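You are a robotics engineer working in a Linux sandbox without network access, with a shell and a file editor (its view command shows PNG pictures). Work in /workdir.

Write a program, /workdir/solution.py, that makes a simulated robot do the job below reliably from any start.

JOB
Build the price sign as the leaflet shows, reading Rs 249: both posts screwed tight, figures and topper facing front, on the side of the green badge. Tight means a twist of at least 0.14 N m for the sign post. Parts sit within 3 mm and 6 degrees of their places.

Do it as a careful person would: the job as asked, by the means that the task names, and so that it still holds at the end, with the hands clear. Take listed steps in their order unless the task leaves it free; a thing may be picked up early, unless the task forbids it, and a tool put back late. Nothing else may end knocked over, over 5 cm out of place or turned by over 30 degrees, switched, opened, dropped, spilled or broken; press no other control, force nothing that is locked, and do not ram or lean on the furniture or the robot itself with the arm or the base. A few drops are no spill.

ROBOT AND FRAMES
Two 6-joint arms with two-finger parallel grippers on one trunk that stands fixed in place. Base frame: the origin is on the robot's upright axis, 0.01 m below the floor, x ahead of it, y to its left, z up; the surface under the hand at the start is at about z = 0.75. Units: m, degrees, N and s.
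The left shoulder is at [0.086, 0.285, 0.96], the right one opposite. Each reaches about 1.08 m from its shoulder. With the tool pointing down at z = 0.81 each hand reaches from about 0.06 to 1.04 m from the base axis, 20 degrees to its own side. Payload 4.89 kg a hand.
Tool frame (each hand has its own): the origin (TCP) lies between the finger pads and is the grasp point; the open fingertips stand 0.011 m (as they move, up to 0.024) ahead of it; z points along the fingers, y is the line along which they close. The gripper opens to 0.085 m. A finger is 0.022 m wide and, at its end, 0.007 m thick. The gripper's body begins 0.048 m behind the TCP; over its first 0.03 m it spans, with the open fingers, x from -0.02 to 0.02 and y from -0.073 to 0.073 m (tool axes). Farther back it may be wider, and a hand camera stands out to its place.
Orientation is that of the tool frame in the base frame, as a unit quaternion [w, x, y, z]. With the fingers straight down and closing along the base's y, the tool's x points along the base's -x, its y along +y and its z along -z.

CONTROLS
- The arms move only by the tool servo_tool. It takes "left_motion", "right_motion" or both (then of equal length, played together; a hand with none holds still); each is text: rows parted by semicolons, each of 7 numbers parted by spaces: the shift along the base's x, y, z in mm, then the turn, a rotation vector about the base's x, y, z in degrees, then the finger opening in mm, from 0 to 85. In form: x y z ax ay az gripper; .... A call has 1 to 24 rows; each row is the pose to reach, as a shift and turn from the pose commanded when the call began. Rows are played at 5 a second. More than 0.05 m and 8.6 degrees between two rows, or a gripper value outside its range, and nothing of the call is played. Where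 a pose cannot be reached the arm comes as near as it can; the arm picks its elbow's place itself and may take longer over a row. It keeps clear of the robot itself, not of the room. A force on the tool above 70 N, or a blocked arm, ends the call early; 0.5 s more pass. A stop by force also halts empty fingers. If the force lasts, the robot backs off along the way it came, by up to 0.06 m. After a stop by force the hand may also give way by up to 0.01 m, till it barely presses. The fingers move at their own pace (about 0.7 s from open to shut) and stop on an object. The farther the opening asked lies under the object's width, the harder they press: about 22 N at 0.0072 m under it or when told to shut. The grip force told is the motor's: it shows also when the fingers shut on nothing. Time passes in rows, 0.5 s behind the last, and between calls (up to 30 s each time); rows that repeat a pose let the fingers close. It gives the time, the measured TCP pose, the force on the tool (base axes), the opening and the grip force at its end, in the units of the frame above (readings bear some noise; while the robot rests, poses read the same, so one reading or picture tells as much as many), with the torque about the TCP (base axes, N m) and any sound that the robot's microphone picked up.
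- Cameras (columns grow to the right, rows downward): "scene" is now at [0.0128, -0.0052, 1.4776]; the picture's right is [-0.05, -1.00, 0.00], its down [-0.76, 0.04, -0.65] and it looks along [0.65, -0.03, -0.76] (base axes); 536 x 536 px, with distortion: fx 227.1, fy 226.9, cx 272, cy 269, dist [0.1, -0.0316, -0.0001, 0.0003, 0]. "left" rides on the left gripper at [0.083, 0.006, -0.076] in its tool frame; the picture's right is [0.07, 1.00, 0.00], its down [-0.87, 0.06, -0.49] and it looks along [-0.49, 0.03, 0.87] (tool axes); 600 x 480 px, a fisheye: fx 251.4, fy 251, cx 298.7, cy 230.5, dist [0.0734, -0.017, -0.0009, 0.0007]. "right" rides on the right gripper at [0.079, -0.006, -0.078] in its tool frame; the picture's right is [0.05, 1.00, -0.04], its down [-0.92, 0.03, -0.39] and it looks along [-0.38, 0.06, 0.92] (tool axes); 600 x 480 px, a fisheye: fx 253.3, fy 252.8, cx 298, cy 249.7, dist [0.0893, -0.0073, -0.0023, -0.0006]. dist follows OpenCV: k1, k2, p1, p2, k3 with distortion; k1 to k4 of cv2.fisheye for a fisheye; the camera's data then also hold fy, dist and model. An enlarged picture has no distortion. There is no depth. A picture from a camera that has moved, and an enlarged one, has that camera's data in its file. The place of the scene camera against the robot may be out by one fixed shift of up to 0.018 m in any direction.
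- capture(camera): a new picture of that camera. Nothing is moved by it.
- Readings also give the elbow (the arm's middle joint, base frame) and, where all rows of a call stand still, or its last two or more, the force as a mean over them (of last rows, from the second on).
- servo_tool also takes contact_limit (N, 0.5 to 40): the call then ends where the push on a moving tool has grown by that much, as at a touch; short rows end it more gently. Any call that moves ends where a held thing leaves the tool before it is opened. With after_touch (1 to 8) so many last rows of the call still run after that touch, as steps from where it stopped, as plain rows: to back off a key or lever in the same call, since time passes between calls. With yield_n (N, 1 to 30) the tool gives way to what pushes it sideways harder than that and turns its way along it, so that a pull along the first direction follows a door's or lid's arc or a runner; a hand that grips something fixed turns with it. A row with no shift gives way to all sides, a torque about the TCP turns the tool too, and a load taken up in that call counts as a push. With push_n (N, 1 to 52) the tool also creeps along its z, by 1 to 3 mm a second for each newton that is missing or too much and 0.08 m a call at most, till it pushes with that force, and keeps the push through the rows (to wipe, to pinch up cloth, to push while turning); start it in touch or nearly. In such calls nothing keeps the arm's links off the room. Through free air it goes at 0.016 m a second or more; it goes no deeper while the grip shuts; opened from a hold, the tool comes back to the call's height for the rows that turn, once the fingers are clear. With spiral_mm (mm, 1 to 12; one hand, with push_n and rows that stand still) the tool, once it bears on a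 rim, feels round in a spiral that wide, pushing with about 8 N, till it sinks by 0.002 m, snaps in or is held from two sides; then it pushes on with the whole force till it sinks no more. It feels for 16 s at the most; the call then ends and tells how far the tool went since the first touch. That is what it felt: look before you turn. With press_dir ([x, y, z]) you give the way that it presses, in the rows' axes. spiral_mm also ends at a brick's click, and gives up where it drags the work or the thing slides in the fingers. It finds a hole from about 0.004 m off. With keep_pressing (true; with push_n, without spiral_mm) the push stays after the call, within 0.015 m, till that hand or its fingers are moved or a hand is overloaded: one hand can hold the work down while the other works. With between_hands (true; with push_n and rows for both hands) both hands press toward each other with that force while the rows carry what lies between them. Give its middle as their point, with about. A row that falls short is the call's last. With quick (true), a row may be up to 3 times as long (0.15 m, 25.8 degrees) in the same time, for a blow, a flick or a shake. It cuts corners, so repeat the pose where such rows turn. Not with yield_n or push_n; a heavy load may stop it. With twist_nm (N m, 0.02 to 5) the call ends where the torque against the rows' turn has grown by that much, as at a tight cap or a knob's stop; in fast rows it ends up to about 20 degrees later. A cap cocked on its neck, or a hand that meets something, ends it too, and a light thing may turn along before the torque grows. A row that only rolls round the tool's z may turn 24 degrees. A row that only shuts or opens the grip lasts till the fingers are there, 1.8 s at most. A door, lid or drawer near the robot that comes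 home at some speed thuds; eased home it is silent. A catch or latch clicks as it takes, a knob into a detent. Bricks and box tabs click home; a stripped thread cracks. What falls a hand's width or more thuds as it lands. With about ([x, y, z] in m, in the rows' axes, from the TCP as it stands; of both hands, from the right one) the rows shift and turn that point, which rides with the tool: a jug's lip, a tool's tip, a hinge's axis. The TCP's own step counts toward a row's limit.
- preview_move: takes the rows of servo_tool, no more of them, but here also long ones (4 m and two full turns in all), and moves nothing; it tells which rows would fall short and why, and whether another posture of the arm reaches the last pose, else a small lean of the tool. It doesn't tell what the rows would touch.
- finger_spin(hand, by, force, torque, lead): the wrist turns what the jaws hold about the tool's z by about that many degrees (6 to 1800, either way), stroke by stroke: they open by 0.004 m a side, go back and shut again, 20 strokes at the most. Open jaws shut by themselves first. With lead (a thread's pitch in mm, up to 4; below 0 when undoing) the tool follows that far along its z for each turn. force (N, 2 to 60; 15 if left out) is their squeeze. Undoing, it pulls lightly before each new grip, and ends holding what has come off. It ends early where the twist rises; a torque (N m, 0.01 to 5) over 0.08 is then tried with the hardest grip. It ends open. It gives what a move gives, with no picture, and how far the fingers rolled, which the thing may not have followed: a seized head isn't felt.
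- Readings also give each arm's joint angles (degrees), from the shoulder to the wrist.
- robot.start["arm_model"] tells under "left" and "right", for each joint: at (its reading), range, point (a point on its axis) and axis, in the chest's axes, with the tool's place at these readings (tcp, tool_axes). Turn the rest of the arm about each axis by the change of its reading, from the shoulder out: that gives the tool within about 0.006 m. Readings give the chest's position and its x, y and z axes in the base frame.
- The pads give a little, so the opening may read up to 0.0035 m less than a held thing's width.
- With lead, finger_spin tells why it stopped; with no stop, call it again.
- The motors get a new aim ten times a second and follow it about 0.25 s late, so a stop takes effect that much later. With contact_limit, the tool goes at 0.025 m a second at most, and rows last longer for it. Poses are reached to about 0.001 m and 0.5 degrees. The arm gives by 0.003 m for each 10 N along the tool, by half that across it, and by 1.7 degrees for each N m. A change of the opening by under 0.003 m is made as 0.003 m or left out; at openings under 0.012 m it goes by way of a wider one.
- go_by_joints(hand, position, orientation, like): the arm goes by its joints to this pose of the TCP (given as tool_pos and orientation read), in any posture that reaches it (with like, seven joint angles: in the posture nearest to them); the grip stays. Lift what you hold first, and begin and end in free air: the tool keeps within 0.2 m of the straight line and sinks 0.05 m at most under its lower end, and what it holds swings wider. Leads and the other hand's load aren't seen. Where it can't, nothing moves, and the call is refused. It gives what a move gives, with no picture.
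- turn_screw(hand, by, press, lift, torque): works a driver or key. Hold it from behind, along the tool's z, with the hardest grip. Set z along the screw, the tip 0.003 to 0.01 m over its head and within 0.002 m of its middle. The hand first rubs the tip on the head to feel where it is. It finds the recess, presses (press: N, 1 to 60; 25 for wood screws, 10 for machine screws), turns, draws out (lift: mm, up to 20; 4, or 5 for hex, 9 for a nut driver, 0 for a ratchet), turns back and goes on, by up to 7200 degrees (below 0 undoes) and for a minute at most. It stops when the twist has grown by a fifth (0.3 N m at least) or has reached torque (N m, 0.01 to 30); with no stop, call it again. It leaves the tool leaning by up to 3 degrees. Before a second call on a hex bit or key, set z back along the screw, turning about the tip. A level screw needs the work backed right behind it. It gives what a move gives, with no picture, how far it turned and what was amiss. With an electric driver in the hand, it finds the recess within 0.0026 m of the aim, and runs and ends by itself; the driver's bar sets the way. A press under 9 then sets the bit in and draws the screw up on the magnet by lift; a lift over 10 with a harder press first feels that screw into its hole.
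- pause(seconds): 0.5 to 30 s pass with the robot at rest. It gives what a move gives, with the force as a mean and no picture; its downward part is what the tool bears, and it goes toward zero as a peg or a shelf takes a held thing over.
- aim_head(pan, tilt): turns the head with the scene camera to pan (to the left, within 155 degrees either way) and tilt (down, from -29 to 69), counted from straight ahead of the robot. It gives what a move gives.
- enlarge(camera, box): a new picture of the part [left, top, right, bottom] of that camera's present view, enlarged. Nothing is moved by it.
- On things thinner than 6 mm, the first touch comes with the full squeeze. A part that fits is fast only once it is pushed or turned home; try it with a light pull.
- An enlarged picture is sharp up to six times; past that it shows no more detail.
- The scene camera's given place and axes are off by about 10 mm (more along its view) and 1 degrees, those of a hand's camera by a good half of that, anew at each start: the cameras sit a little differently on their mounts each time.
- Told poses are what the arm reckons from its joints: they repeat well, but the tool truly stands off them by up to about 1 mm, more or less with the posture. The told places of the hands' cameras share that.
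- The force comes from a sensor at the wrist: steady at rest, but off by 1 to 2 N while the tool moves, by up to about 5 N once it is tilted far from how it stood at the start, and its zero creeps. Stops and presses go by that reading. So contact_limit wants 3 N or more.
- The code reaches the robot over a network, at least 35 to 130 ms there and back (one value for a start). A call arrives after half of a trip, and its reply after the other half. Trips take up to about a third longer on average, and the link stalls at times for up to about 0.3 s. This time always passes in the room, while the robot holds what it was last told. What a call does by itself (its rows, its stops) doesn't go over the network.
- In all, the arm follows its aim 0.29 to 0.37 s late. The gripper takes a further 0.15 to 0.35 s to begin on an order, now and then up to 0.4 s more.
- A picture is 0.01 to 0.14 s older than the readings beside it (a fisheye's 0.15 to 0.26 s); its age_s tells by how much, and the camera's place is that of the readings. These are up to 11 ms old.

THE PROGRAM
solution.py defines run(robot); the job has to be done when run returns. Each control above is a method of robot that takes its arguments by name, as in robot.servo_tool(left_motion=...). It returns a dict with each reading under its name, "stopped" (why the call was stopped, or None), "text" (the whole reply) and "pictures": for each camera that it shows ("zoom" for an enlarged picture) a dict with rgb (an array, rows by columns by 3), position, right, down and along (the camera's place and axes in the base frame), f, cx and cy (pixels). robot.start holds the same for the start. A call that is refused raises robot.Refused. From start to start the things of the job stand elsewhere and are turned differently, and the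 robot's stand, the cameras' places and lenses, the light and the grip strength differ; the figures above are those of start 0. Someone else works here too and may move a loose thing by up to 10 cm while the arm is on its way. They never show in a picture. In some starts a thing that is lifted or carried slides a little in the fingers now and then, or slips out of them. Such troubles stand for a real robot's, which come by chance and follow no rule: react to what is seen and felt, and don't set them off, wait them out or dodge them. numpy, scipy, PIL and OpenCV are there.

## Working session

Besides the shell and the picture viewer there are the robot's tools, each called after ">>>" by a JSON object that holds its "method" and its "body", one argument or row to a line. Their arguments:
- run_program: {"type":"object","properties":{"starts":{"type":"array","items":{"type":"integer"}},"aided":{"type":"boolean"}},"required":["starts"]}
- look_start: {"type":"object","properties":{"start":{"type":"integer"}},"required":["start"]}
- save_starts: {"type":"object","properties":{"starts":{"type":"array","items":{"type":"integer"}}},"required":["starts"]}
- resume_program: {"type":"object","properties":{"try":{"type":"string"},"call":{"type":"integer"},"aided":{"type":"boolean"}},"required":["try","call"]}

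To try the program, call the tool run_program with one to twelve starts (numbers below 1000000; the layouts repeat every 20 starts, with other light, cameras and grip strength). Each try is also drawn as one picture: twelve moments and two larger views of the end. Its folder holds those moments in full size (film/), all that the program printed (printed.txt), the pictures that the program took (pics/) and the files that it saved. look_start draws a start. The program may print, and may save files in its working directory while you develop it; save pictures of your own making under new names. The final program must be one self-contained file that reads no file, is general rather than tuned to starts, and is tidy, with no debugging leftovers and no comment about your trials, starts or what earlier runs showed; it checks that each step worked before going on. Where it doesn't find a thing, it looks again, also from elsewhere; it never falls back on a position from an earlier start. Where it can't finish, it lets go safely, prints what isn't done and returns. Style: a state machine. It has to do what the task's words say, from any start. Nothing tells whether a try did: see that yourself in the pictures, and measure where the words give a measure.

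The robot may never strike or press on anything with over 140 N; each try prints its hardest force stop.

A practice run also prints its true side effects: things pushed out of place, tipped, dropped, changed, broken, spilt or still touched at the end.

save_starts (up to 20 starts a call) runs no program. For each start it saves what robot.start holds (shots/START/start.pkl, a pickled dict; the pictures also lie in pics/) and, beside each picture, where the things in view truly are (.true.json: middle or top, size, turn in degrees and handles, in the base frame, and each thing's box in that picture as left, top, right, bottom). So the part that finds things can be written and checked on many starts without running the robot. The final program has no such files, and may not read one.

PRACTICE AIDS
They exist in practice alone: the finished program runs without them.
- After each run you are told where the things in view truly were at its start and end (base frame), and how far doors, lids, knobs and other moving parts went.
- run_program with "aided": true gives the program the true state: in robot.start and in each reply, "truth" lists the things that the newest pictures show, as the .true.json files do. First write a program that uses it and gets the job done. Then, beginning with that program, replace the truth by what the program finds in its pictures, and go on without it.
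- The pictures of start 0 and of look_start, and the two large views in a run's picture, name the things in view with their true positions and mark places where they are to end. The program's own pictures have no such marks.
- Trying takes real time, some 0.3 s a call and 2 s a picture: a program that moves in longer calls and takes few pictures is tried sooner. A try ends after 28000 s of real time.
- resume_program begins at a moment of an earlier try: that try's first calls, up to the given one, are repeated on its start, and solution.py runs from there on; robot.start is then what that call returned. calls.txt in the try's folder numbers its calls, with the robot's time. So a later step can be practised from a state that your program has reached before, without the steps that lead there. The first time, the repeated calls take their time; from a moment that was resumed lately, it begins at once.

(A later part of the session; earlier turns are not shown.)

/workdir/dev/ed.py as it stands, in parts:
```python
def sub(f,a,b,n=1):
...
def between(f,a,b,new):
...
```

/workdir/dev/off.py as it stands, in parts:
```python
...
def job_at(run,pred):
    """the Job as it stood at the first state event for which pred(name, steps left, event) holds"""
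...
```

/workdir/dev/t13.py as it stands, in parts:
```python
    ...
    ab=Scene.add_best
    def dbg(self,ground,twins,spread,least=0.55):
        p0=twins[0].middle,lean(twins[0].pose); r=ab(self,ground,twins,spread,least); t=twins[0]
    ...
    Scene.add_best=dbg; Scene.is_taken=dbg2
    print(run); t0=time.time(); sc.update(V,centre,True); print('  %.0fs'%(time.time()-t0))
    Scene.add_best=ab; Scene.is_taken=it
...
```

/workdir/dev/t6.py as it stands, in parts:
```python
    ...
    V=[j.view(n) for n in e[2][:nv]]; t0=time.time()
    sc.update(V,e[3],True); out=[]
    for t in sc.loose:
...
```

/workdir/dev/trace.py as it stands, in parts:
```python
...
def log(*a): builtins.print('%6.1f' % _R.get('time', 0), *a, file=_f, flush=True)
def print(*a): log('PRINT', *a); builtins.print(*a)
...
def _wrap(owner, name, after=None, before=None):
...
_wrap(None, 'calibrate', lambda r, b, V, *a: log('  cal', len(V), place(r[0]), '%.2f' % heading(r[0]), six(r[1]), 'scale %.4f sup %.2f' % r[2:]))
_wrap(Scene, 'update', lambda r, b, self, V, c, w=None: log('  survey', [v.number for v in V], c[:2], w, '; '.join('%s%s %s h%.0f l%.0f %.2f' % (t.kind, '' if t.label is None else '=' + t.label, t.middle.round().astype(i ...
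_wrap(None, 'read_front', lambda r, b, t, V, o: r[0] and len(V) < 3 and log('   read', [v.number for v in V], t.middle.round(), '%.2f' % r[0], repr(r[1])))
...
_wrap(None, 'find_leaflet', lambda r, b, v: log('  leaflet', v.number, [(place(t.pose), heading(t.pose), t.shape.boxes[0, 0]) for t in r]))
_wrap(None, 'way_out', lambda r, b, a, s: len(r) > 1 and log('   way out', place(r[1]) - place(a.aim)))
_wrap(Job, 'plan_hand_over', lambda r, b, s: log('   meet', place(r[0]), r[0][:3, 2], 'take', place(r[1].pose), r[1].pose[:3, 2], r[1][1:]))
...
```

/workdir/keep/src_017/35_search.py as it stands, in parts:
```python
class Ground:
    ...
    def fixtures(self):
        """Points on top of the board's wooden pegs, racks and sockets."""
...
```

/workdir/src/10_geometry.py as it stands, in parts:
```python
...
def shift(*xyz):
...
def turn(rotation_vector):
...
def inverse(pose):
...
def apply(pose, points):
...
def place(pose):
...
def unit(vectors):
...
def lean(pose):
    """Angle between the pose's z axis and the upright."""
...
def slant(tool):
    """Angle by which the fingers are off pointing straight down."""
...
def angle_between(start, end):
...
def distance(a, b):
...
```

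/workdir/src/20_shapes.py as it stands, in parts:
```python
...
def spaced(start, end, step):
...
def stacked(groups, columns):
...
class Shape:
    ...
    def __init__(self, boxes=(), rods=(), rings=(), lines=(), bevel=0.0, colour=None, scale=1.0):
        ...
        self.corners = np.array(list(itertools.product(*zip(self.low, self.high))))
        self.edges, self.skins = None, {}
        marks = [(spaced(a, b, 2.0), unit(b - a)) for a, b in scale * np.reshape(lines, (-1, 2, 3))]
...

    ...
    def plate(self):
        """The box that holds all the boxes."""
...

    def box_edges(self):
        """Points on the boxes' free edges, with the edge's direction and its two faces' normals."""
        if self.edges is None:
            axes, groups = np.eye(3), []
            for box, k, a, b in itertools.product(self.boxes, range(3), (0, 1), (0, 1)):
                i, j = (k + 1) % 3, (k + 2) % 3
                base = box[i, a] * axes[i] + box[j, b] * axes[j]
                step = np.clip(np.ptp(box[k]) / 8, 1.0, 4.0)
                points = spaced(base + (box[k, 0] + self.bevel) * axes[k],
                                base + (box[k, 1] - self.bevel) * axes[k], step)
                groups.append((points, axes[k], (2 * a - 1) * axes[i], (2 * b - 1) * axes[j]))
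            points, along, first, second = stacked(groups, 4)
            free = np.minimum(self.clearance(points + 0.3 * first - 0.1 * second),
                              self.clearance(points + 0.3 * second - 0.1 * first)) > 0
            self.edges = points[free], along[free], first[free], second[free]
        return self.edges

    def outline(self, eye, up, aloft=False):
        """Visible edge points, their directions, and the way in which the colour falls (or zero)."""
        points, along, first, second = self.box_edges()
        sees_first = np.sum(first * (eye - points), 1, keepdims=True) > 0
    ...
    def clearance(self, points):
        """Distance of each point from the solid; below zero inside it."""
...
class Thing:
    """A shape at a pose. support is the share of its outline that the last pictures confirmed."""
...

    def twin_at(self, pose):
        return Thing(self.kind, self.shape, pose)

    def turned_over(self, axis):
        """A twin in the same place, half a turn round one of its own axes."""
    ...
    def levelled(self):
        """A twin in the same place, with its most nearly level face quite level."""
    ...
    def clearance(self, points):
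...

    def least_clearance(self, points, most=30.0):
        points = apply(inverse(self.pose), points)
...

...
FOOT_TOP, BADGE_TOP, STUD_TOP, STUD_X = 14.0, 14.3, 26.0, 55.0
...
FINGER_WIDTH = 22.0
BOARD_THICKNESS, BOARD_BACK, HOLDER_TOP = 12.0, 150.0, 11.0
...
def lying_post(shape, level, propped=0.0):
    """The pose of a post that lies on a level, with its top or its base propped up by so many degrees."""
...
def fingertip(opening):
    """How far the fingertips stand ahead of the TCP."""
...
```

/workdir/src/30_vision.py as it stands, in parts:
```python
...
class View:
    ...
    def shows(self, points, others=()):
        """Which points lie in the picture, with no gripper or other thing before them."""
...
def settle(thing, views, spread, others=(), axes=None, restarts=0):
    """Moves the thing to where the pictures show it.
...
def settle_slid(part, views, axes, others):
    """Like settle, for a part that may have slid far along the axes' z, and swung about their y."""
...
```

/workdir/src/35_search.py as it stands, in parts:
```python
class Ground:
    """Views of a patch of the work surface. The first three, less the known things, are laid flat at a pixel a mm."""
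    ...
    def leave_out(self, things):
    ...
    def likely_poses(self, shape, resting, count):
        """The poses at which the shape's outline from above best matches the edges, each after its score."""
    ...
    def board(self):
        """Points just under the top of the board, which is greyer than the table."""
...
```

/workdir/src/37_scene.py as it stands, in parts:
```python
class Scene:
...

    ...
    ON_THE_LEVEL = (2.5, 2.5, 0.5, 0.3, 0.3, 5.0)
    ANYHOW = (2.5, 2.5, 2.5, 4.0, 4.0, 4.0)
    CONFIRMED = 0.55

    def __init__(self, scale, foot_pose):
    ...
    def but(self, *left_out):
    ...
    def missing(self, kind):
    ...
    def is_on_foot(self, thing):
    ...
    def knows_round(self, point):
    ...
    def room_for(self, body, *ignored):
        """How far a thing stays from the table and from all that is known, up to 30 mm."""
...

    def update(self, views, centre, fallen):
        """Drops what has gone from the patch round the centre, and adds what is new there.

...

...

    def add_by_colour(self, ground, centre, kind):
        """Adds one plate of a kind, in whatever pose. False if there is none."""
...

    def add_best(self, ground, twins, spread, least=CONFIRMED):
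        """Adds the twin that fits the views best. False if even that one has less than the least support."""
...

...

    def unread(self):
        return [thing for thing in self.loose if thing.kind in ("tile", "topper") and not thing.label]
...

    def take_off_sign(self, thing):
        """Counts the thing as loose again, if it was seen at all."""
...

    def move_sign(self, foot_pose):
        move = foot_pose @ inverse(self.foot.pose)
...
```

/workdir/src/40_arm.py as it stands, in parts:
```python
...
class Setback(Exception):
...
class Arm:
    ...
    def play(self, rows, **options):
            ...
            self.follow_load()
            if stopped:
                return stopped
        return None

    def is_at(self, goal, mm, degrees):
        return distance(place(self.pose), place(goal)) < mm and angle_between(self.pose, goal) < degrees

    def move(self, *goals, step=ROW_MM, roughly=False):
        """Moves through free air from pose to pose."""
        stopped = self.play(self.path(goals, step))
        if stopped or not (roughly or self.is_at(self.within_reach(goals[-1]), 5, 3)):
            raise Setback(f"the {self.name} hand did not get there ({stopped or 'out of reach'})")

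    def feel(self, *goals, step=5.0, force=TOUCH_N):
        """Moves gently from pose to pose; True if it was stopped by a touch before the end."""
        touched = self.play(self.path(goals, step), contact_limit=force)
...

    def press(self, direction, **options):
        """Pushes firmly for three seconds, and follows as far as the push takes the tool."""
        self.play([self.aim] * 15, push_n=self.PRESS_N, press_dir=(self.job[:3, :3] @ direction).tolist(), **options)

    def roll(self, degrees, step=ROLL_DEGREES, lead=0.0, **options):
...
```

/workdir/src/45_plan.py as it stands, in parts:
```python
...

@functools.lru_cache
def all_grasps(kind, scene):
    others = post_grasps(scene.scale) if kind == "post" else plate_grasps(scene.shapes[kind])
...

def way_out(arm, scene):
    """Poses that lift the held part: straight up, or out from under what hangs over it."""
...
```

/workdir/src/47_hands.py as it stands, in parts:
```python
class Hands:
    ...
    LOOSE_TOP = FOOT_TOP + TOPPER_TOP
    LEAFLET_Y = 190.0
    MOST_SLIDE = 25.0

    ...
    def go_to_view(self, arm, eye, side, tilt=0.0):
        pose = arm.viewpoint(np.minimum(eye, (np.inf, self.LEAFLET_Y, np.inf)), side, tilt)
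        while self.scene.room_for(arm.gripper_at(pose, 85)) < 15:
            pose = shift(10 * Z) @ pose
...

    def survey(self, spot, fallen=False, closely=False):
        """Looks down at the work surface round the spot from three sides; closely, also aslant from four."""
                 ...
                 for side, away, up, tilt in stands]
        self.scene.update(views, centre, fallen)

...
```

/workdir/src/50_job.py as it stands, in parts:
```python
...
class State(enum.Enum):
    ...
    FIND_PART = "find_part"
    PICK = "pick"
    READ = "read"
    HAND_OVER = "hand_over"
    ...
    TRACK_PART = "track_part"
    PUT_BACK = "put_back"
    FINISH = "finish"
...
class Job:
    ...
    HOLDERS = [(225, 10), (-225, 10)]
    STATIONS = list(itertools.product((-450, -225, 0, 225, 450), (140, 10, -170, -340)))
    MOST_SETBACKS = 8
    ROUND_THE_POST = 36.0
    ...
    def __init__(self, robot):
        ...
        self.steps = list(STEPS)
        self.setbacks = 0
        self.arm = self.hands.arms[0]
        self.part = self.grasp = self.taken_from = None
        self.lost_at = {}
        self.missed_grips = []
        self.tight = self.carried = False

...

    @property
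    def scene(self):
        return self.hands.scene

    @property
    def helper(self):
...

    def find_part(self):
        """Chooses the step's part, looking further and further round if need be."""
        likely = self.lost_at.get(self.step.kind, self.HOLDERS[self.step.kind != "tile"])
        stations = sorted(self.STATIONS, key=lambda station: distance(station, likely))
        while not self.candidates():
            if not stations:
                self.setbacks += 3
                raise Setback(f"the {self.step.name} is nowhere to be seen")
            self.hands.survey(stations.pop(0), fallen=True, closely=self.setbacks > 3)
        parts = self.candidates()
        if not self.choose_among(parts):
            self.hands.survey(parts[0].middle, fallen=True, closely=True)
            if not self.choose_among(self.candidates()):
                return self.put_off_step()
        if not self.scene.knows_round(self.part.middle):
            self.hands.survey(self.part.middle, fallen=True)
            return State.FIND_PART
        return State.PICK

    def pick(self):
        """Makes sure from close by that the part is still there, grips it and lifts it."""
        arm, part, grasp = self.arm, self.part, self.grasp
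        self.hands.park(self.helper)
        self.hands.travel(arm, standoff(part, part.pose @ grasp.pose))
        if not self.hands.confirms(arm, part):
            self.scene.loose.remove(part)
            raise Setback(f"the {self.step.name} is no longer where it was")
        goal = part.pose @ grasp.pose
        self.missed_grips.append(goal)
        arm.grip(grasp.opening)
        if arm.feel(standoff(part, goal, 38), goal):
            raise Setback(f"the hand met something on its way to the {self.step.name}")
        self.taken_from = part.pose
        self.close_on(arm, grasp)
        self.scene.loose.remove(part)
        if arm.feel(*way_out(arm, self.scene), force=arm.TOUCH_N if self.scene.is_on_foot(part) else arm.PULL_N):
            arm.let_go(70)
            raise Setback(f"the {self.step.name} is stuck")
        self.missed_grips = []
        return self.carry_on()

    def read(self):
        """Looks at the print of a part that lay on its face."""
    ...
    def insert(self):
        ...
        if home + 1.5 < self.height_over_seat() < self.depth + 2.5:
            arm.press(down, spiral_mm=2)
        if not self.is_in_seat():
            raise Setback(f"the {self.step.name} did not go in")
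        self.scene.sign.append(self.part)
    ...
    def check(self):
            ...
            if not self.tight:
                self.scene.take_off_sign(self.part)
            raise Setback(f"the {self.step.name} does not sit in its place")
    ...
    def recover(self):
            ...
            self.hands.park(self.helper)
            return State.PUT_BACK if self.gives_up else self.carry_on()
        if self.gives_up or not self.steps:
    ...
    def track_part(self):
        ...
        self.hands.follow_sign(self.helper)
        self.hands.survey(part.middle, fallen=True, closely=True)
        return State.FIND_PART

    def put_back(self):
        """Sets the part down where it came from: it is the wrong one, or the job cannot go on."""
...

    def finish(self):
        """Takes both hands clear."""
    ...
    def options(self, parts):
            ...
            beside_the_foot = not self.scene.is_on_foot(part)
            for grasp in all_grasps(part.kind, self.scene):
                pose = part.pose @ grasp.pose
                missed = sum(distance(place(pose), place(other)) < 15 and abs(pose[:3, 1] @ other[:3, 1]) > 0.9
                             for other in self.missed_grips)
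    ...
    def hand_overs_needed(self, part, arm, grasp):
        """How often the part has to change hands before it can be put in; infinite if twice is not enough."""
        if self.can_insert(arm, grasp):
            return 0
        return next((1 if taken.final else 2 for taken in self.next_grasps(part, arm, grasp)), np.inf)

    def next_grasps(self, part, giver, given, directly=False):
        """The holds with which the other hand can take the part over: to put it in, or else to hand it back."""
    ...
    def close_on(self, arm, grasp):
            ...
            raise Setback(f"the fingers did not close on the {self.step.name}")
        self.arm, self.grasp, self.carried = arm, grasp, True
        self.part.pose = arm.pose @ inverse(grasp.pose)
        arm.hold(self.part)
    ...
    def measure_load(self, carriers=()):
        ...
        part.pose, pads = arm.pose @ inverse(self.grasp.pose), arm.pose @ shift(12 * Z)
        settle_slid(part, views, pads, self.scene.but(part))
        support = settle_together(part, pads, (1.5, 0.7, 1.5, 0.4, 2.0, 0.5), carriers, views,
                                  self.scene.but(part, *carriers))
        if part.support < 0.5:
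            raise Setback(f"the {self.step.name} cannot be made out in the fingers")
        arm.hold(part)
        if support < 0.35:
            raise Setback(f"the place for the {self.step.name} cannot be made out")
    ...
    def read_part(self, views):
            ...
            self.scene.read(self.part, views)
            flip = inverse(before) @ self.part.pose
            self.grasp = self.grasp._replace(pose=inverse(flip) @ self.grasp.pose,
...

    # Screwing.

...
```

```bash
cd /workdir; cat > /tmp/e.py <<'EOF'
exec(open('/workdir/dev/ed.py').read())
f='src/20_shapes.py'
sub(f,'''    def box_edges(self):
        """Points on the boxes' free edges, with the edge's direction and its two faces' normals."""
        if self.edges is None:
            axes, groups = np.eye(3), []
            for box, k, a, b in itertools.product(self.boxes, range(3), (0, 1), (0, 1)):
                i, j = (k + 1) % 3, (k + 2) % 3
                base = box[i, a] * axes[i] + box[j, b] * axes[j]
                step = np.clip(np.ptp(box[k]) / 8, 1.0, 4.0)
                points = spaced(base + (box[k, 0] + self.bevel) * axes[k],
                                base + (box[k, 1] - self.bevel) * axes[k], step)
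                groups.append((points, axes[k], (2 * a - 1) * axes[i], (2 * b - 1) * axes[j]))
            points, along, first, second = stacked(groups, 4)
            free = np.minimum(self.clearance(points + 0.3 * first - 0.1 * second),
                              self.clearance(points + 0.3 * second - 0.1 * first)) > 0
            self.edges = points[free], along[free], first[free], second[free]
        return self.edges
''','''    @functools.cached_property
    def core(self):
        """Points strewn through the solid's inside."""
        points = np.random.default_rng(0).uniform(self.low, self.high, (1500, 3))
        return points[self.clearance(points) < -1]

    @functools.cached_property
    def box_edges(self):
        """Points on the boxes' free edges, with the edge's direction and its two faces' normals."""
        axes, groups = np.eye(3), []
        for box, k, a, b in itertools.product(self.boxes, range(3), (0, 1), (0, 1)):
            i, j = (k + 1) % 3, (k + 2) % 3
            base = box[i, a] * axes[i] + box[j, b] * axes[j]
            step = np.clip(np.ptp(box[k]) / 8, 1.0, 4.0)
            points = spaced(base + (box[k, 0] + self.bevel) * axes[k], base + (box[k, 1] - self.bevel) * axes[k], step)
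            groups.append((points, axes[k], (2 * a - 1) * axes[i], (2 * b - 1) * axes[j]))
        points, along, first, second = stacked(groups, 4)
        free = np.minimum(self.clearance(points + 0.3 * first - 0.1 * second),
                          self.clearance(points + 0.3 * second - 0.1 * first)) > 0
        return points[free], along[free], first[free], second[free]
''')
sub(f,'self.edges, self.skins = None, {}','self.skins = {}')
sub(f,'self.box_edges()','self.box_edges')
sub(f,'''    def twin_at(self, pose):''','''    @property
    def lies_flat(self):
        return self.kind != "post" and abs(self.pose[2, 1]) > np.cos(np.radians(5))

    def twin_at(self, pose):''')
sub(f,'''    def least_clearance(self''','''    def overlaps(self, other):
        return np.mean(other.clearance(apply(self.pose, self.shape.core)) < -0.5) > 0.05

    def least_clearance(self''')

f='src/37_scene.py'
between(f,'    def update(self','    def add_by_colour','''    def update(self, views, centre, fallen, hint):
        """Drops what has gone from the patch round the centre, and adds what is new there.

        With fallen, things are also looked for as a fall may have left them. hint is a thing that may be there.
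        """
        self.surveyed.append(centre)
        for thing in list(self.loose):
            if sum(view.shows(thing.corners, self.but(thing)).mean() > 0.7 for view in views) > 1:
                spread = self.ON_THE_LEVEL if lean(thing.pose) < 2 else self.ANYHOW
                if settle(thing, views, spread, self.but(thing), restarts=4).support < self.CONFIRMED[thing.kind]:
                    self.loose.remove(thing)
        ground = Ground(views, centre, 190, self.but(self.foot))
        for kind in ("topper", "tile", "frame"):
            self.add_by_outline(ground, kind, [np.eye(4)], self.ON_THE_LEVEL, doubt=0.12 * fallen)
            while fallen and self.missing(kind) and self.add_by_colour(ground, centre, kind):
                pass
        elsewhere = np.abs(self.fixtures - centre)[:, :2].max(1) > 130
        self.fixtures = np.vstack([self.fixtures[elsewhere], ground.holders()])
        self.add_posts(ground, fallen)
        if hint:
            self.add_best(ground, [hint.twin_at(hint.pose)], self.ANYHOW, doubt=0.05)
        self.fixtures = np.vstack([self.fixtures, ground.board()])
        for thing in self.unread():
            self.read(thing, views)

    def add_posts(self, ground, fallen):
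        post, levels = self.shapes["post"], (0, -BOARD_THICKNESS, self.scale * FOOT_TOP)[:3 if fallen else 1]
        restings = [resting for level in levels for resting in (shift(level * Z), lying_post(post, level))]
        restings += [lying_post(post, level, angle) for level in levels[:2] for angle in (-16, -8, 8, 16, 24) if fallen]
        self.add_by_outline(ground, "post", restings, self.NEAR_THE_LEVEL if fallen else self.ON_THE_LEVEL)

    def add_by_outline(self, ground, kind, restings, spread, doubt=0.0):
        """Adds the things of a kind that rest in one of the given ways. Guesses at one spot are rivals."""
        shape, count = self.shapes[kind], self.missing(kind)
        scored = [guess for resting in restings if count for guess in ground.likely_poses(shape, resting, count + 3)]
        guesses = [Thing(kind, shape, pose) for score, pose in sorted(scored, key=lambda guess: -guess[0])
                   if score > (0.27 if kind == "post" else 0.38)]
        while guesses and self.missing(kind):
            near = [guess for guess in guesses if distance(guess.middle, guesses[0].middle) < 20 * (kind == "post") + 1]
            guesses = [guess for guess in guesses if guess not in near]
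            twins = [guess for guess in near if not self.is_taken(guess)][:5]
            twins += [twin.turned_over(Z) for twin in twins if kind == "frame"]
            if twins:
                self.add_best(ground, twins, spread, doubt)

''')
between(f,'    def add_best(self','    def unread','''    def add_best(self, ground, twins, spread, doubt=0.0):
        """Adds the twin that fits the views best, in place of any worse fit to the same thing. False if none fits."""
        others = [other for other in self.but() if other in self.sign or not twins[0].overlaps(other)]
        twins = sorted((settle(twin, ground.views, spread, others) for twin in twins), key=lambda twin: -twin.support)
        if 0.3 < twins[0].support < 0.75:
            twins = [settle(twin, ground.views, spread, others, restarts=12) for twin in twins[:3]]
        thing = max(twins, key=lambda twin: twin.support)
        worse = [other for other in self.loose
                 if other.kind == thing.kind and other.support < thing.support and thing.overlaps(other)]
        if (thing.support < self.CONFIRMED[thing.kind] + doubt or self.is_taken(thing, *worse)
                or not (worse or self.missing(thing.kind))):
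            return False
        self.loose = [other for other in self.loose if other not in worse] + [thing]
        ground.leave_out([thing])
        return True

    def is_taken(self, thing, *ignored):
        """Whether something else is known to be in the thing's place."""
        holders = self.fixtures[self.fixtures[:, 2] > 0]
        return (any(map(thing.overlaps, self.but(thing, *ignored))) or thing.bottom < -BOARD_THICKNESS - 6
                or thing.kind == "post" and np.sum(thing.clearance(holders) < 0) > 25)

''')
between(f,'    def take_off_sign','    def move_sign','')
sub(f,'''    ANYHOW = (2.5, 2.5, 2.5, 4.0, 4.0, 4.0)
    CONFIRMED = 0.55
''','''    NEAR_THE_LEVEL = (2.5, 2.5, 1.2, 2.0, 2.0, 4.0)
    ANYHOW = (2.5, 2.5, 2.5, 4.0, 4.0, 4.0)
    CONFIRMED = {"topper": 0.55, "tile": 0.55, "frame": 0.55, "post": 0.5}
''')

f='src/40_arm.py'
sub(f,'''            if stopped:
                return stopped
        return None

    def is_at''','''            if stopped or len(rows) > first + self.MOST_ROWS and not self.is_at(rows[first + len(poses) - 1], 2.5, 1.5):
                return stopped or "it fell short"
        return None

    def is_at''')
between(f,'    def move(self','    def feel(self','''    def move(self, *goals, step=ROW_MM, roughly=False):
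        """Moves through free air from pose to pose."""
        stopped = self.play(self.path(goals, step))
        if stopped or not (roughly or self.is_at(self.within_reach(goals[-1]), 5, 3)):
            self.rest()
            raise Setback(f"the {self.name} hand did not get there ({stopped or 'out of reach'})")

''')
sub(f,'''    def press(self, direction, **options):
        """Pushes firmly for three seconds, and follows as far as the push takes the tool."""
        self.play([self.aim] * 15, push_n=self.PRESS_N, press_dir=(self.job[:3, :3] @ direction).tolist(), **options)
''','''    def feel_for_ground(self, width):
        """Sets the open fingertips so that they will skim the ground as they shut to the width."""
        advance = fingertip(width) - fingertip(self.opening)
        self.feel(self.aim @ shift((advance + 6) * Z), step=1.5)
        self.play([self.aim @ shift(-max(advance, 1.1) * Z)])

    def press(self, direction, **options):
        """Pushes firmly for three seconds, and follows as far as the push takes the tool."""
        self.play([self.aim] * 15, push_n=self.PRESS_N, press_dir=(self.job[:3, :3] @ direction).tolist(), **options)

    def wipe(self, way):
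        """Moves along the way while bearing down lightly."""
        rows = [shift(share * way) @ self.aim for share in np.linspace(-0.25, 1, self.MOST_ROWS).clip(0)]
        self.play(rows, push_n=self.TOUCH_N, press_dir=(-Z).tolist())
''')

f='src/47_hands.py'
sub(f,'''    LEAFLET_Y = 190.0
''','''    FARTHEST_EYE = np.array([500.0, 190.0, np.inf])
    NEAREST_EYE = 280.0
''')
sub(f,'''        pose = arm.viewpoint(np.minimum(eye, (np.inf, self.LEAFLET_Y, np.inf)), side, tilt)
''','''        """Takes the camera to the eye, or as near as keeps it off the room and the robot's body."""
        eye = np.minimum(eye, self.FARTHEST_EYE)
        eye += max(0.0, self.NEAREST_EYE - apply(arm.job, eye)[0]) * arm.job[0, :3]
        pose = arm.viewpoint(eye, side, tilt)
''')
sub(f,'def survey(self, spot, fallen=False, closely=False):','def survey(self, spot, fallen=False, closely=False, hint=None):')
sub(f,'self.scene.update(views, centre, fallen)','self.scene.update(views, centre, fallen, hint)')

f='src/45_plan.py'
sub(f,'''@functools.lru_cache
def all_grasps''','''def presses(part):
    """Ways to set the shut fingertips on a part that lies flat, to drag it. They count as holds without a width."""
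    middle, size = part.shape.plate.mean(1), np.ptp(part.shape.plate, axis=1)
    for offset, side, tilt in itertools.product((0 * X, X, -X, Z, -Z), range(0, 360, 30), (0, -25, 25)):
        tips = apply(part.pose, middle + offset * size / 4) + size[1] / 2 * Z
        pose = from_above(tips + FINGER_WIDTH / 2 * abs(np.sin(np.radians(tilt))) * Z, side, tilt)
        yield Grasp(inverse(part.pose) @ pose @ shift(-fingertip(0) * Z), 0, 0,
                    4 + offset.any() + abs(tilt) / 25, False, False)


@functools.lru_cache
def all_grasps''')
sub(f,'''def way_out(arm, scene):''','''def way_to_drag(arm, scene, part, press):
    """The shortest free way along the ground to where a flat part can be pinched from above; None if there is none."""
    at_holder_height = part.twin_at(shift(max(0.0, part.bottom + HOLDER_TOP - part.middle[2]) * Z) @ part.pose)
    pinches = [arm.gripper_at(part.pose @ grasp.pose, grasp.opening) for grasp in all_grasps(part.kind, scene)
               if grasp.cost < 0.7 and grasp.opening < 70 and slant(part.pose @ grasp.pose) < 10]

    def room(body, way):
        return scene.room_for(body.twin_at(shift(way) @ body.pose), part)

    bodies = {body: min(room(body, 0 * Z), 2) - 1.5 for body in (at_holder_height, arm.gripper_at(part.pose @ press.pose, 0))}
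    directions = [apply(part.pose @ turn(side * Y), X) - place(part.pose) for side in range(0, 360, 15)]
    for length in range(8, 130, 8):
        ways = [length * unit(direction * (1, 1, 0)) for direction in directions]
        directions = [way for way in ways if all(room(body, way) > least for body, least in bodies.items())]
        rooms = [max((room(pinch, way + HOLDER_TOP / 2 * Z) for pinch in pinches), default=0) for way in directions]
        if max(rooms, default=0) > 7:
            return directions[np.argmax(rooms)]
    return None


def way_out(arm, scene):''')

f='src/50_job.py'
sub(f,'''    PICK = "pick"
''','''    SEARCH = "search"
    REACH = "reach"
    DRAG = "drag"
    PICK = "pick"
''')
sub(f,'PUT_BACK = "put_back"','PUT_DOWN = "put_down"')
sub(f,'State.PUT_BACK','State.PUT_DOWN',9)
sub(f,'(140, 10, -170, -340)','(140, 10, -140, -280)')
sub(f,'MOST_SETBACKS = 8','MOST_SETBACKS, MOST_WITH_ONE_HOLD = 12, 3')
sub(f,'''        self.setbacks = 0
        self.arm''','''        self.setbacks = self.setbacks_before_hold = 0
        self.arm''')
sub(f,'''        self.lost_at = {}
        self.missed_grips = []
''','''        self.lost_at, self.searched, self.missed_grips = {}, set(), []
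''')
between(f,'    def find_part(self)','    def read(self)','''    def find_part(self):
        """Chooses the step's part and the way to take it."""
        parts = self.candidates()
        if not parts:
            return State.SEARCH
        if not self.choose_among(parts):
            self.hands.survey(parts[0].middle, fallen=True, closely=True)
            if not self.choose_among(self.candidates()):
                return self.put_off_step()
        if not self.scene.knows_round(self.part.middle):
            self.hands.survey(self.part.middle, fallen=True)
            return State.FIND_PART
        return State.REACH

    def search(self):
        """Looks at another stretch of the table, near to where the part should be; after all, at each more closely."""
        likely = self.lost_at.get(self.step.kind, self.HOLDERS[self.step.kind != "tile"])
        looks = set(itertools.product(self.STATIONS, (False, True))) - self.searched
        if not looks:
            print(f"The {self.step.name} is nowhere to be seen.")
            return State.FINISH
        station, closely = min(looks, key=lambda look: distance(look[0], likely) + 400 * look[1])
        self.searched.add((station, closely))
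        self.hands.survey(station, fallen=True, closely=closely)
        return State.FIND_PART

    def reach(self):
        """Makes sure from close by that the part is still there, and brings the fingers to it."""
        arm, part, grasp = self.arm, self.part, self.grasp
        self.hands.park(self.helper)
        self.hands.travel(arm, standoff(part, part.pose @ grasp.pose))
        if not self.hands.confirms(arm, part):
            self.scene.loose.remove(part)
            raise Setback(f"the {self.step.name} is no longer where it was")
        if part.lies_flat:
            part.pose = part.levelled().pose
        goal = part.pose @ grasp.pose
        self.missed_grips.append(goal)
        arm.grip(grasp.opening)
        if arm.feel(standoff(part, goal, 38), goal):
            raise Setback(f"the hand met something on its way to the {self.step.name}")
        return State.PICK if grasp.width else State.DRAG

    def drag(self):
        """Draws a flat part that is hemmed in out into the open."""
        arm, way = self.arm, way_to_drag(self.arm, self.scene, self.part, self.grasp)
        if way is None:
            raise Setback(f"there is no way out for the {self.step.name}")
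        arm.feel(shift(-6 * Z) @ arm.aim, step=1.5)
        arm.wipe(way)
        self.part.pose = shift(way) @ self.part.pose
        arm.move(shift(5 * Z) @ arm.aim, roughly=True)
        arm.let_go(70)
        return State.TRACK_PART

    def pick(self):
        """Grips the part and lifts it."""
        arm, part, grasp = self.arm, self.part, self.grasp
        if part.lies_flat and part.kind != "frame" and grasp.width > 30:
            arm.feel_for_ground(grasp.width)
            grasp = grasp._replace(pose=inverse(part.pose) @ arm.pose)
        self.taken_from = part.pose
        self.close_on(arm, grasp)
        self.scene.loose.remove(part)
        if arm.feel(*way_out(arm, self.scene), force=arm.TOUCH_N if self.scene.is_on_foot(part) else arm.PULL_N):
            arm.rest()
            arm.let_go(70)
            raise Setback(f"the {self.step.name} is stuck")
        self.searched, self.missed_grips = set(), []
        return self.carry_on()

''')
sub(f,'''            arm.press(down, spiral_mm=2)
''','''            arm.press(down, spiral_mm=2)
            arm.press(down)
''')
sub(f,'self.scene.take_off_sign(self.part)','self.scene.sign.remove(self.part)')
sub(f,'''            return State.PUT_DOWN if self.gives_up else self.carry_on()''','''            hopeless = self.gives_up or self.setbacks > self.setbacks_before_hold + self.MOST_WITH_ONE_HOLD
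            return State.PUT_DOWN if hopeless else self.carry_on()''')
sub(f,'self.hands.survey(part.middle, fallen=True, closely=True)\n        return State.FIND_PART','self.hands.survey(part.middle, fallen=True, closely=True, hint=None if part in self.scene.loose else part)\n        return State.FIND_PART')
between(f,'    def put_back(self)','    def finish(self)','''    def put_down(self):
        """Sets a wrong part down where it came from; one that is badly held, on the open table."""
        arm, part = self.arm, self.part
        goal = self.taken_from @ inverse(arm.in_hand)
        if part.label in (None, self.step.label):
            spots = place(self.scene.foot.pose) + [(x * arm.side, -190, -BOARD_THICKNESS) for x in (0, 130, 260)]
            moves = [shift(spot - (*part.middle[:2], part.bottom)) for spot in spots]
            goal = max(moves, key=lambda move: self.scene.room_for(part.twin_at(shift(20 * Z) @ move @ part.pose))) @ arm.pose
        self.hands.park(self.helper)
        self.hands.travel(arm, shift(50 * Z) @ goal, roughly=True)
        arm.feel(shift(-40 * Z) @ goal, step=3)
        self.carried, self.setbacks = False, self.setbacks + 1
        arm.let_go(70)
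        return State.FINISH if self.gives_up else State.TRACK_PART

''')
sub(f,'''            for grasp in all_grasps(part.kind, self.scene):
                pose = part.pose @ grasp.pose
                missed''','''            for grasp in itertools.chain(all_grasps(part.kind, self.scene), presses(part) if part.lies_flat else ()):
                pose = part.pose @ grasp.pose
                missed''')
sub(f,'''        if self.can_insert(arm, grasp):
            return 0
''','''        if self.can_insert(arm, grasp):
            return 0
        if not grasp.width:
            return np.inf if way_to_drag(arm, self.scene, part, grasp) is None else 1
''')
sub(f,'''        self.arm, self.grasp, self.carried = arm, grasp, True
''','''        self.arm, self.grasp, self.carried, self.setbacks_before_hold = arm, grasp, True, self.setbacks
''')
sub(f,'''        settle_slid(part, views, pads, self.scene.but(part))
        support''','''        settle_slid(part, views, pads, self.scene.but(part))
        for axis in (Z, X, Y) if part.kind == "frame" else ():
            twin = settle(part.turned_over(axis), views, (2, 1, 2, 0.4, 2, 0.5), self.scene.but(part), pads)
            if twin.support > part.support + 0.1:
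                self.note_turned(inverse(part.pose) @ part.turned_over(axis).pose)
                part.pose, part.support = twin.pose, twin.support
        support''')
between(f,'''            flip = inverse(before) @ self.part.pose''','''    # Screwing.''','''            self.note_turned(inverse(before) @ self.part.pose)
            self.steps.sort(key=lambda step: step.label != self.part.label)

    def note_turned(self, flip):
        """The held part has turned out to be another way round than it seemed."""
        self.grasp = self.grasp._replace(pose=inverse(flip) @ self.grasp.pose, final=self.grasp.final and flip[2, 2] > 0)
        self.taken_from, self.arm.in_hand = self.taken_from @ flip, self.arm.in_hand @ flip

''')
sub('dev/trace.py','lambda r, b, self, V, c, w=None:','lambda r, b, self, V, c, w=None, h=None:')
sub('dev/trace.py',"_wrap(None, 'way_out'","_wrap(Arm, 'wipe', lambda r, b, s, w: log('   wipe', w, 'went', place(s.pose) - b, 'F', s.force), lambda s, w: place(s.pose))\n_wrap(Arm, 'feel_for_ground', lambda r, b, s, w: log('   ground', place(s.pose) - b, 'tips at %.1f' % (s.pose[2, 3] - fingertip(w))), lambda s, w: place(s.pose))\n_wrap(Job, 'note_turned', lambda r, b, s, fl: angle_between(fl, np.eye(4)) > 10 and log('   turned', np.diag(fl)))\n_wrap(None, 'way_out'")
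sub('dev/t6.py','sc.update(V,e[3],True)','sc.update(V,e[3],True,None)')
sub('dev/t13.py','sc.update(V,centre,True)','sc.update(V,centre,True,None)')
sub('dev/t13.py','least=0.55','least=0.0')
EOF
python /tmp/e.py; dev/build.sh dev/trace.py; (python dev/t6.py 7 100,103,104,105,110 > /tmp/a.txt 2>&1 & python dev/t6.py 7 111,112,114,115,116,117,118 > /tmp/b.txt 2>&1; wait); cat /tmp/a.txt /tmp/b.txt | cut -c1-130
```

```text
2166 solution.py
0 tile Rs OK ['rupee=None s0.93 d1 l92/90'] gone [] 5s
1 tile 2 OK ['rupee=None s0.95 d1 l91/90', 'two=2 s0.95 d1 l90/90'] gone [] 8s
2 tile 4 OK ['rupee=None s0.87 d2 l92/90', 'four=None s0.86 d2 l107/105'] gone [] 10s
3 tile 9 OK ['rupee=None s0.84 d1 l88/90', 'nine=9 s0.96 d0 l56/55', 'four=None s0.86 d1 l105/105', 'two=2 s0.97 d1 l90/90'] gone 
4 topper OK ['topper=offer s0.82 d0 l3/4', 'rupee=None s0.92 d2 l88/90'] gone [] 15s
5 tile Rs OK ['rupee=None s0.90 d1 l76/104', 'five=5 s0.81 d0 l3/4'] gone ['tile'] 12s
6 tile 2 OK ['two=2 s0.92 d1 l65/65', 'rupee=None s0.98 d1 l104/104'] gone [] 9s
7 tile 4 OK ['four=4 s0.82 d1 l0/0', 'rupee=None s0.94 d1 l76/104', 'two=2 s0.93 d1 l65/65', 'five=None s0.68 d17 l90/4'] gone ['t
8 tile 9 OK ['four=4 s0.74 d2 l90/90', 'rupee=None s0.81 d1 l76/104', 'two=2 s0.80 d2 l65/64', 'nine=9 s0.74 d1 l90/90', 'five=5 s
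9 topper MISS ['four=4 s0.72 d3 l90/90', 'nine=9 s0.64 d1 l90/90', 'two=2 s0.96 d1 l63/63', 'rupee=None s0.92 d1 l76/104'] gone []
10 frame OK ['topper=offer s0.78 d1 l106/105', 'frame=None s0.84 d1 l76/76'] gone ['topper'] 17s
11 frame OK ['frame=None s0.67 d1 l89/90'] gone [] 25s
12 topper OK ['topper=offer s0.92 d1 l0/0', 'frame=None s0.71 d1 l89/90'] gone [] 27s
13 frame OK ['frame=None s0.79 d1 l93/94'] gone [] 12s
14 topper OK ['topper=offer s0.90 d1 l80/80', 'frame=None s0.80 d1 l104/105'] gone [] 20s
15 tile Rs OK ['rupee=Rs s0.83 d1 l0/0'] gone [] 3s
16 tile 2 OK ['rupee=Rs s0.69 d2 l91/90', 'two=None s0.64 d1 l80/100'] gone [] 13s
17 tile 4 OK ['four=None s0.86 d2 l91/90', 'two=None s0.81 d1 l90/90', 'rupee=Rs s0.72 d2 l90/90'] gone [] 14s
18 tile 9 OK ['nine=9 s0.76 d1 l1/1', 'four=None s0.82 d2 l91/90', 'rupee=Rs s0.71 d2 l92/90', 'two=None s0.73 d1 l90/90'] gone []
19 topper OK ['topper=offer s0.72 d0 l89/90', 'two=None s0.82 d1 l89/90', 'rupee=Rs s0.70 d0 l90/90', 'nine=None s0.70 d12 l0/0'] 
20 right post OK ['post=None s0.79 d0 l95/96'] gone [] 11s
21 left post MISS [] gone [] 9s
22 frame OK ['frame=None s0.88 d1 l94/94', 'post=None s0.70 d1 l95/96'] gone [] 23s
23 right post MISS [] gone [] 10s
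24 left post OK ['post=None s0.57 d1 l95/96'] gone [] 23s
25 frame OK ['frame=None s0.84 d2 l89/90', 'post=None s0.58 d1 l95/96'] gone [] 31s
26 frame OK ['frame=None s0.77 d2 l90/90'] gone [] 11s
27 topper OK ['topper=offer s0.84 d2 l4/4', 'frame=None s0.77 d2 l90/90'] gone [] 13s
28 tile Rs OK ['rupee=Rs s0.91 d1 l19/19'] gone [] 8s
29 tile 2 OK ['two=None s0.84 d1 l92/93', 'rupee=Rs s0.89 d0 l19/19'] gone [] 7s
30 tile 4 OK ['four=4 s0.93 d0 l0/0', 'two=None s0.86 d1 l93/92', 'rupee=Rs s0.93 d0 l19/19'] gone [] 8s
31 tile 9 OK ['nine=9 s0.72 d2 l86/90', 'two=None s0.83 d1 l87/92', 'rupee=Rs s0.84 d1 l20/20', 'four=None s0.93 d0 l0/0'] gone []
32 topper OK ['topper=offer s0.92 d3 l102/101'] gone [] 12s
33 tile Rs OK ['rupee=None s0.88 d1 l92/90'] gone [] 4s
34 tile 2 OK ['five=5 s0.72 d1 l0/0', 'rupee=None s0.82 d2 l94/90', 'two=2 s0.85 d1 l85/85'] gone ['tile'] 9s
35 tile 4 OK ['four=4 s0.88 d1 l0/0', 'five=5 s0.74 d1 l0/0', 'two=2 s0.86 d1 l85/85', 'rupee=None s0.85 d2 l86/90'] gone ['tile']
36 tile 9 OK ['four=None s0.87 d1 l0/0', 'five=5 s0.75 d1 l0/0', 'nine=None s0.72 d1 l90/90', 'two=2 s0.87 d1 l85/85'] gone ['tile
37 topper OK ['topper=offer s0.91 d1 l107/106', 'rupee=None s0.88 d1 l89/90', 'two=2 s0.90 d1 l85/85'] gone ['tile'] 13s
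```

```bash
cd /workdir; python dev/t12.py 9 21 23; python dev/t13.py | cut -c1-120 | grep -v taken
```

```text
020_start304
   try [ 155.5  -139.85    2.5 ] 104 -> [ 155.43 -139.52    0.89] l102 s0.37 bottom -12.7 fx 0 True
  16s
020_start307
   try [  68.   -203.9    -1.31] 96 -> [  68.58 -204.7    -2.06] l96 s0.67 bottom -12.8 fx 0 True
  15s
020_start308
   try [26.   -8.   51.54] 0 -> [25.73 -8.22 52.04] l1 s0.81 bottom 13.5 fx 0 True
  8s
020_start317
   try [   8.   -174.      2.43] 104 -> [   6.23 -173.7     2.18] l99 s0.45 bottom -10.2 fx 0 True
  15s
020_start318
   try [-79.   -20.    51.69] 0 -> [-79.12 -20.05  52.46] l0 s0.87 bottom 13.8 fx 0 True
  8s
```

View /workdir/view/drops.png

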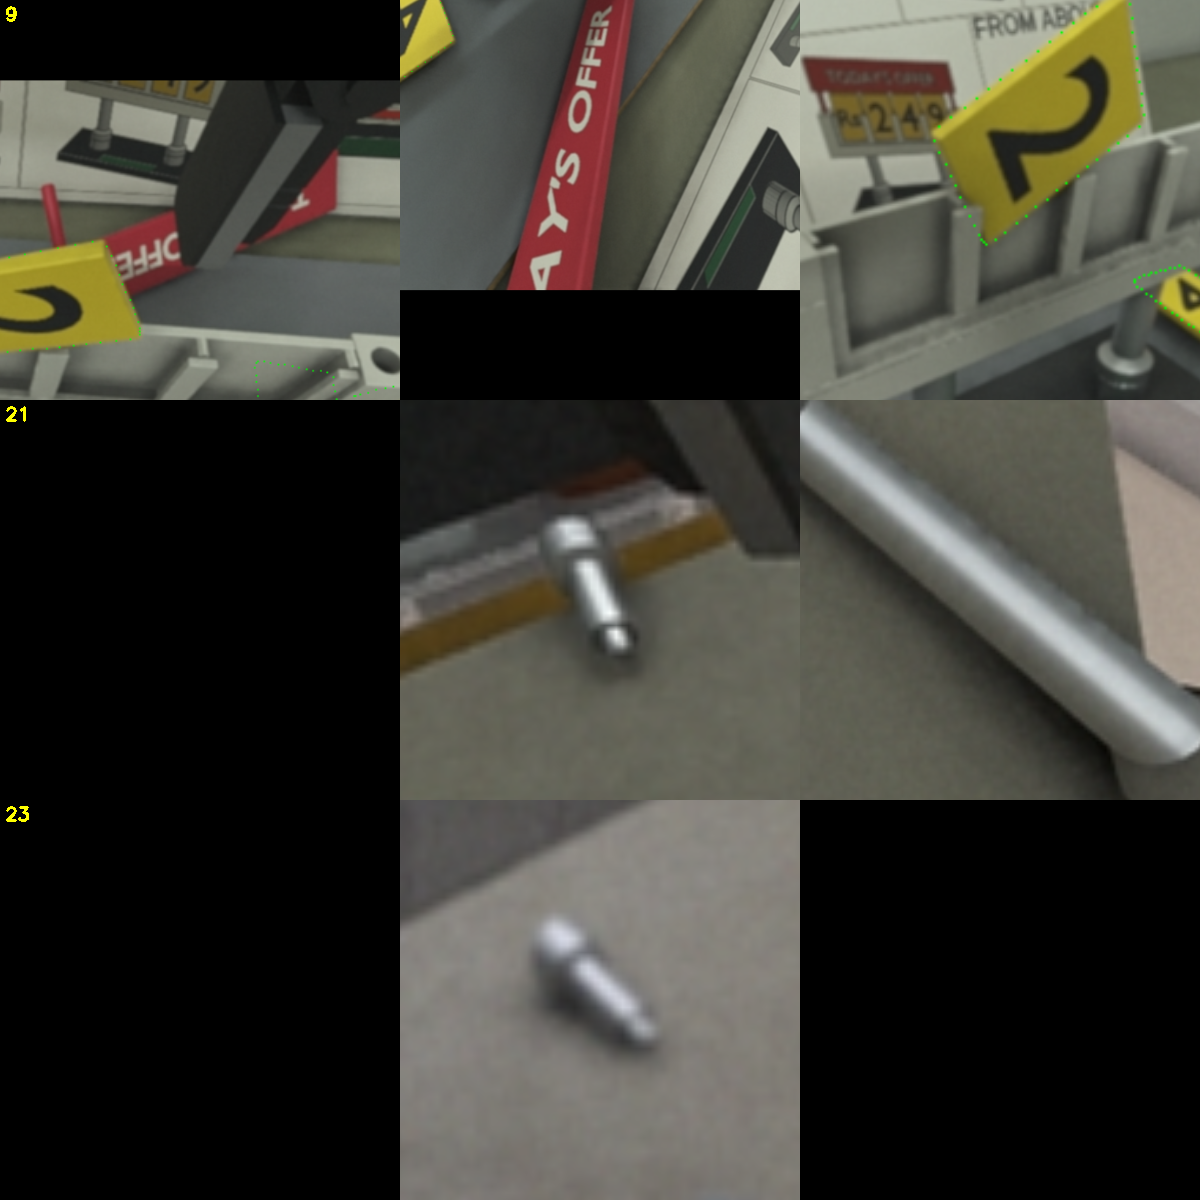

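```bash
cd /workdir; cat dev/t11.py; cat > dev/t16.py <<'EOF'
"""t16.py RUN:call ... : choose offline at the find_part state of that call"""
exec(open('/workdir/dev/off.py').read())
for a in sys.argv[1:]:
    run,call=a.split(':'); j=job_at(run,lambda n,s,e:n=='find_part' and e[3]>=int(call)); t0=time.time()
    parts=[t for t in j.scene.loose if t.kind==j.step.kind]; parts=[p for p in parts if p.label==j.step.label] or [p for p in parts if not p.label]
    ok=j.choose_among(parts); print(a,j.step.name,ok,'%.0fs'%(time.time()-t0))
    if ok: p=j.part.pose@j.grasp.pose; print('  ',j.arm.name,j.part.middle,'slant %.0f'%slant(p),np.array(j.grasp[1:]),'room %.1f'%room_to_take(j.arm,j.scene,j.part,j.grasp),way_to_drag(j.arm,j.scene,j.part,j.grasp) if not j.grasp.width else '')
EOF
grep "== find_part" runs/020_start311/out.txt | sed -n '6,11p'; python dev/t11.py 17 8 16 0 31 | cut -c1-200
```

```text
# offline: grasp choice on the drops dataset
exec(open('/workdir/dev/t10.py').read().split("if __name__")[0])
ks=range(38) if sys.argv[1]=='all' else map(int,sys.argv[1:])
for k in ks:
    run,st,name,T,loose,fx=pickle.load(open(f'/tmp/scene7_{k}.pkl','rb'))
    j=job_at(run,lambda n,s,x:x[3]==st[3] and x[1]==st[1]); sc=j.scene; sc.fixtures=fx; sc.loose=[]
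    for kind,p,l,su in loose: t=Thing(kind,sc.shapes[kind],p); t.label,t.support=l,su; sc.loose.append(t)
    part=min(sc.loose,key=lambda t:distance(t.middle,T[0][1]))
    if distance(part.middle,T[0][1])>8: print(k,name,'not found'); continue
    for t in sc.loose:
        if t is not part and t.kind==part.kind: t.label=t.label or 'x'
    j.steps.sort(key=lambda s:s.name!=name)
    if not j.carriers:
        sc.sign.append(Thing('frame',sc.shapes['frame'],shift(0,0,FRAME_SEAT*sc.scale)))
    trial(j,'%d %s'%(k,part.middle.round()))
 513.8 == find_part tile 2 right call 308 cpu 52
 602.5 == find_part tile 2 right call 356 cpu 64
 724.3 == find_part tile 4 right call 415 cpu 72
 803.9 == find_part tile 4 right call 454 cpu 84
 879.4 == find_part tile 4 right call 491 cpu 103
1006.0 == find_part tile 4 right call 548 cpu 135
17 [219. -24.   4.] tile 4 NO GRASP 1 11.4s
8 [166. -24.  13.] tile 9 right partlean 90 side -167 lean 145 at [ 0. -2. 59.] w41 o55 c2.9 final 0 room 0.6 7.2s 0.1s
      hand over at [  -0. -169.  141.] lean 55/55 rolls -80/-23 take [ 0.  0. 45.] z [ 0.  0. -1.] final 1 c0.0 0.0s
16 [134. -73.  15.] tile 2 right partlean 80 side -108 lean 156 at [ 0. -1. 32.] w41 o55 c0.7 final 0 room 4.9 2.6s 0.1s
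      hand over at [  -1. -169.  141.] lean 45/45 rolls -61/-5 take [ 0.  0. 44.] z [ 0.  0. -1.] final 1 c0.0 0.0s
0 [ 43. -73.   3.] tile Rs right partlean 92 side -160 lean 161 at [0. 3. 6.] w40 o54 c2.8 final 0 room 4.9 5.8s 0.1s
      hand over at [  -0. -170.  140.] lean 55/55 rolls -48/-156 take [ 0.  0. 44.] z [ 0.  0. -1.] final 1 c0.0 0.0s
31 [141.  59.   5.] tile 9 right partlean 86 side -71 lean 176 at [17.  1. 32.] w65 o79 c1.2 final 0 room 6.3 5.5s 0.1s
      hand over at [  -1. -170.  141.] lean 45/45 rolls -23/-148 take [ 1.  0. 19.] z [-1.  0.  0.] final 0 c0.4 0.1s
      hand over at [  -1. -170.  141.] lean 45/45 rolls 96/127 take [ 0.  0. 45.] z [ 0.  0. -1.] final 1 c0.0 0.0s
```

```bash
cd /workdir; python dev/t16.py 020_start311:415 020_start311:491; python dev/t12.py 17 8
```

```text
020_start311:415 tile 4 True 7s
   right [123.73 -35.58   4.05] slant 34 [64.32 78.32  3.23  0.    0.  ] room 5.6 
020_start311:491 tile 4 False 14s
```

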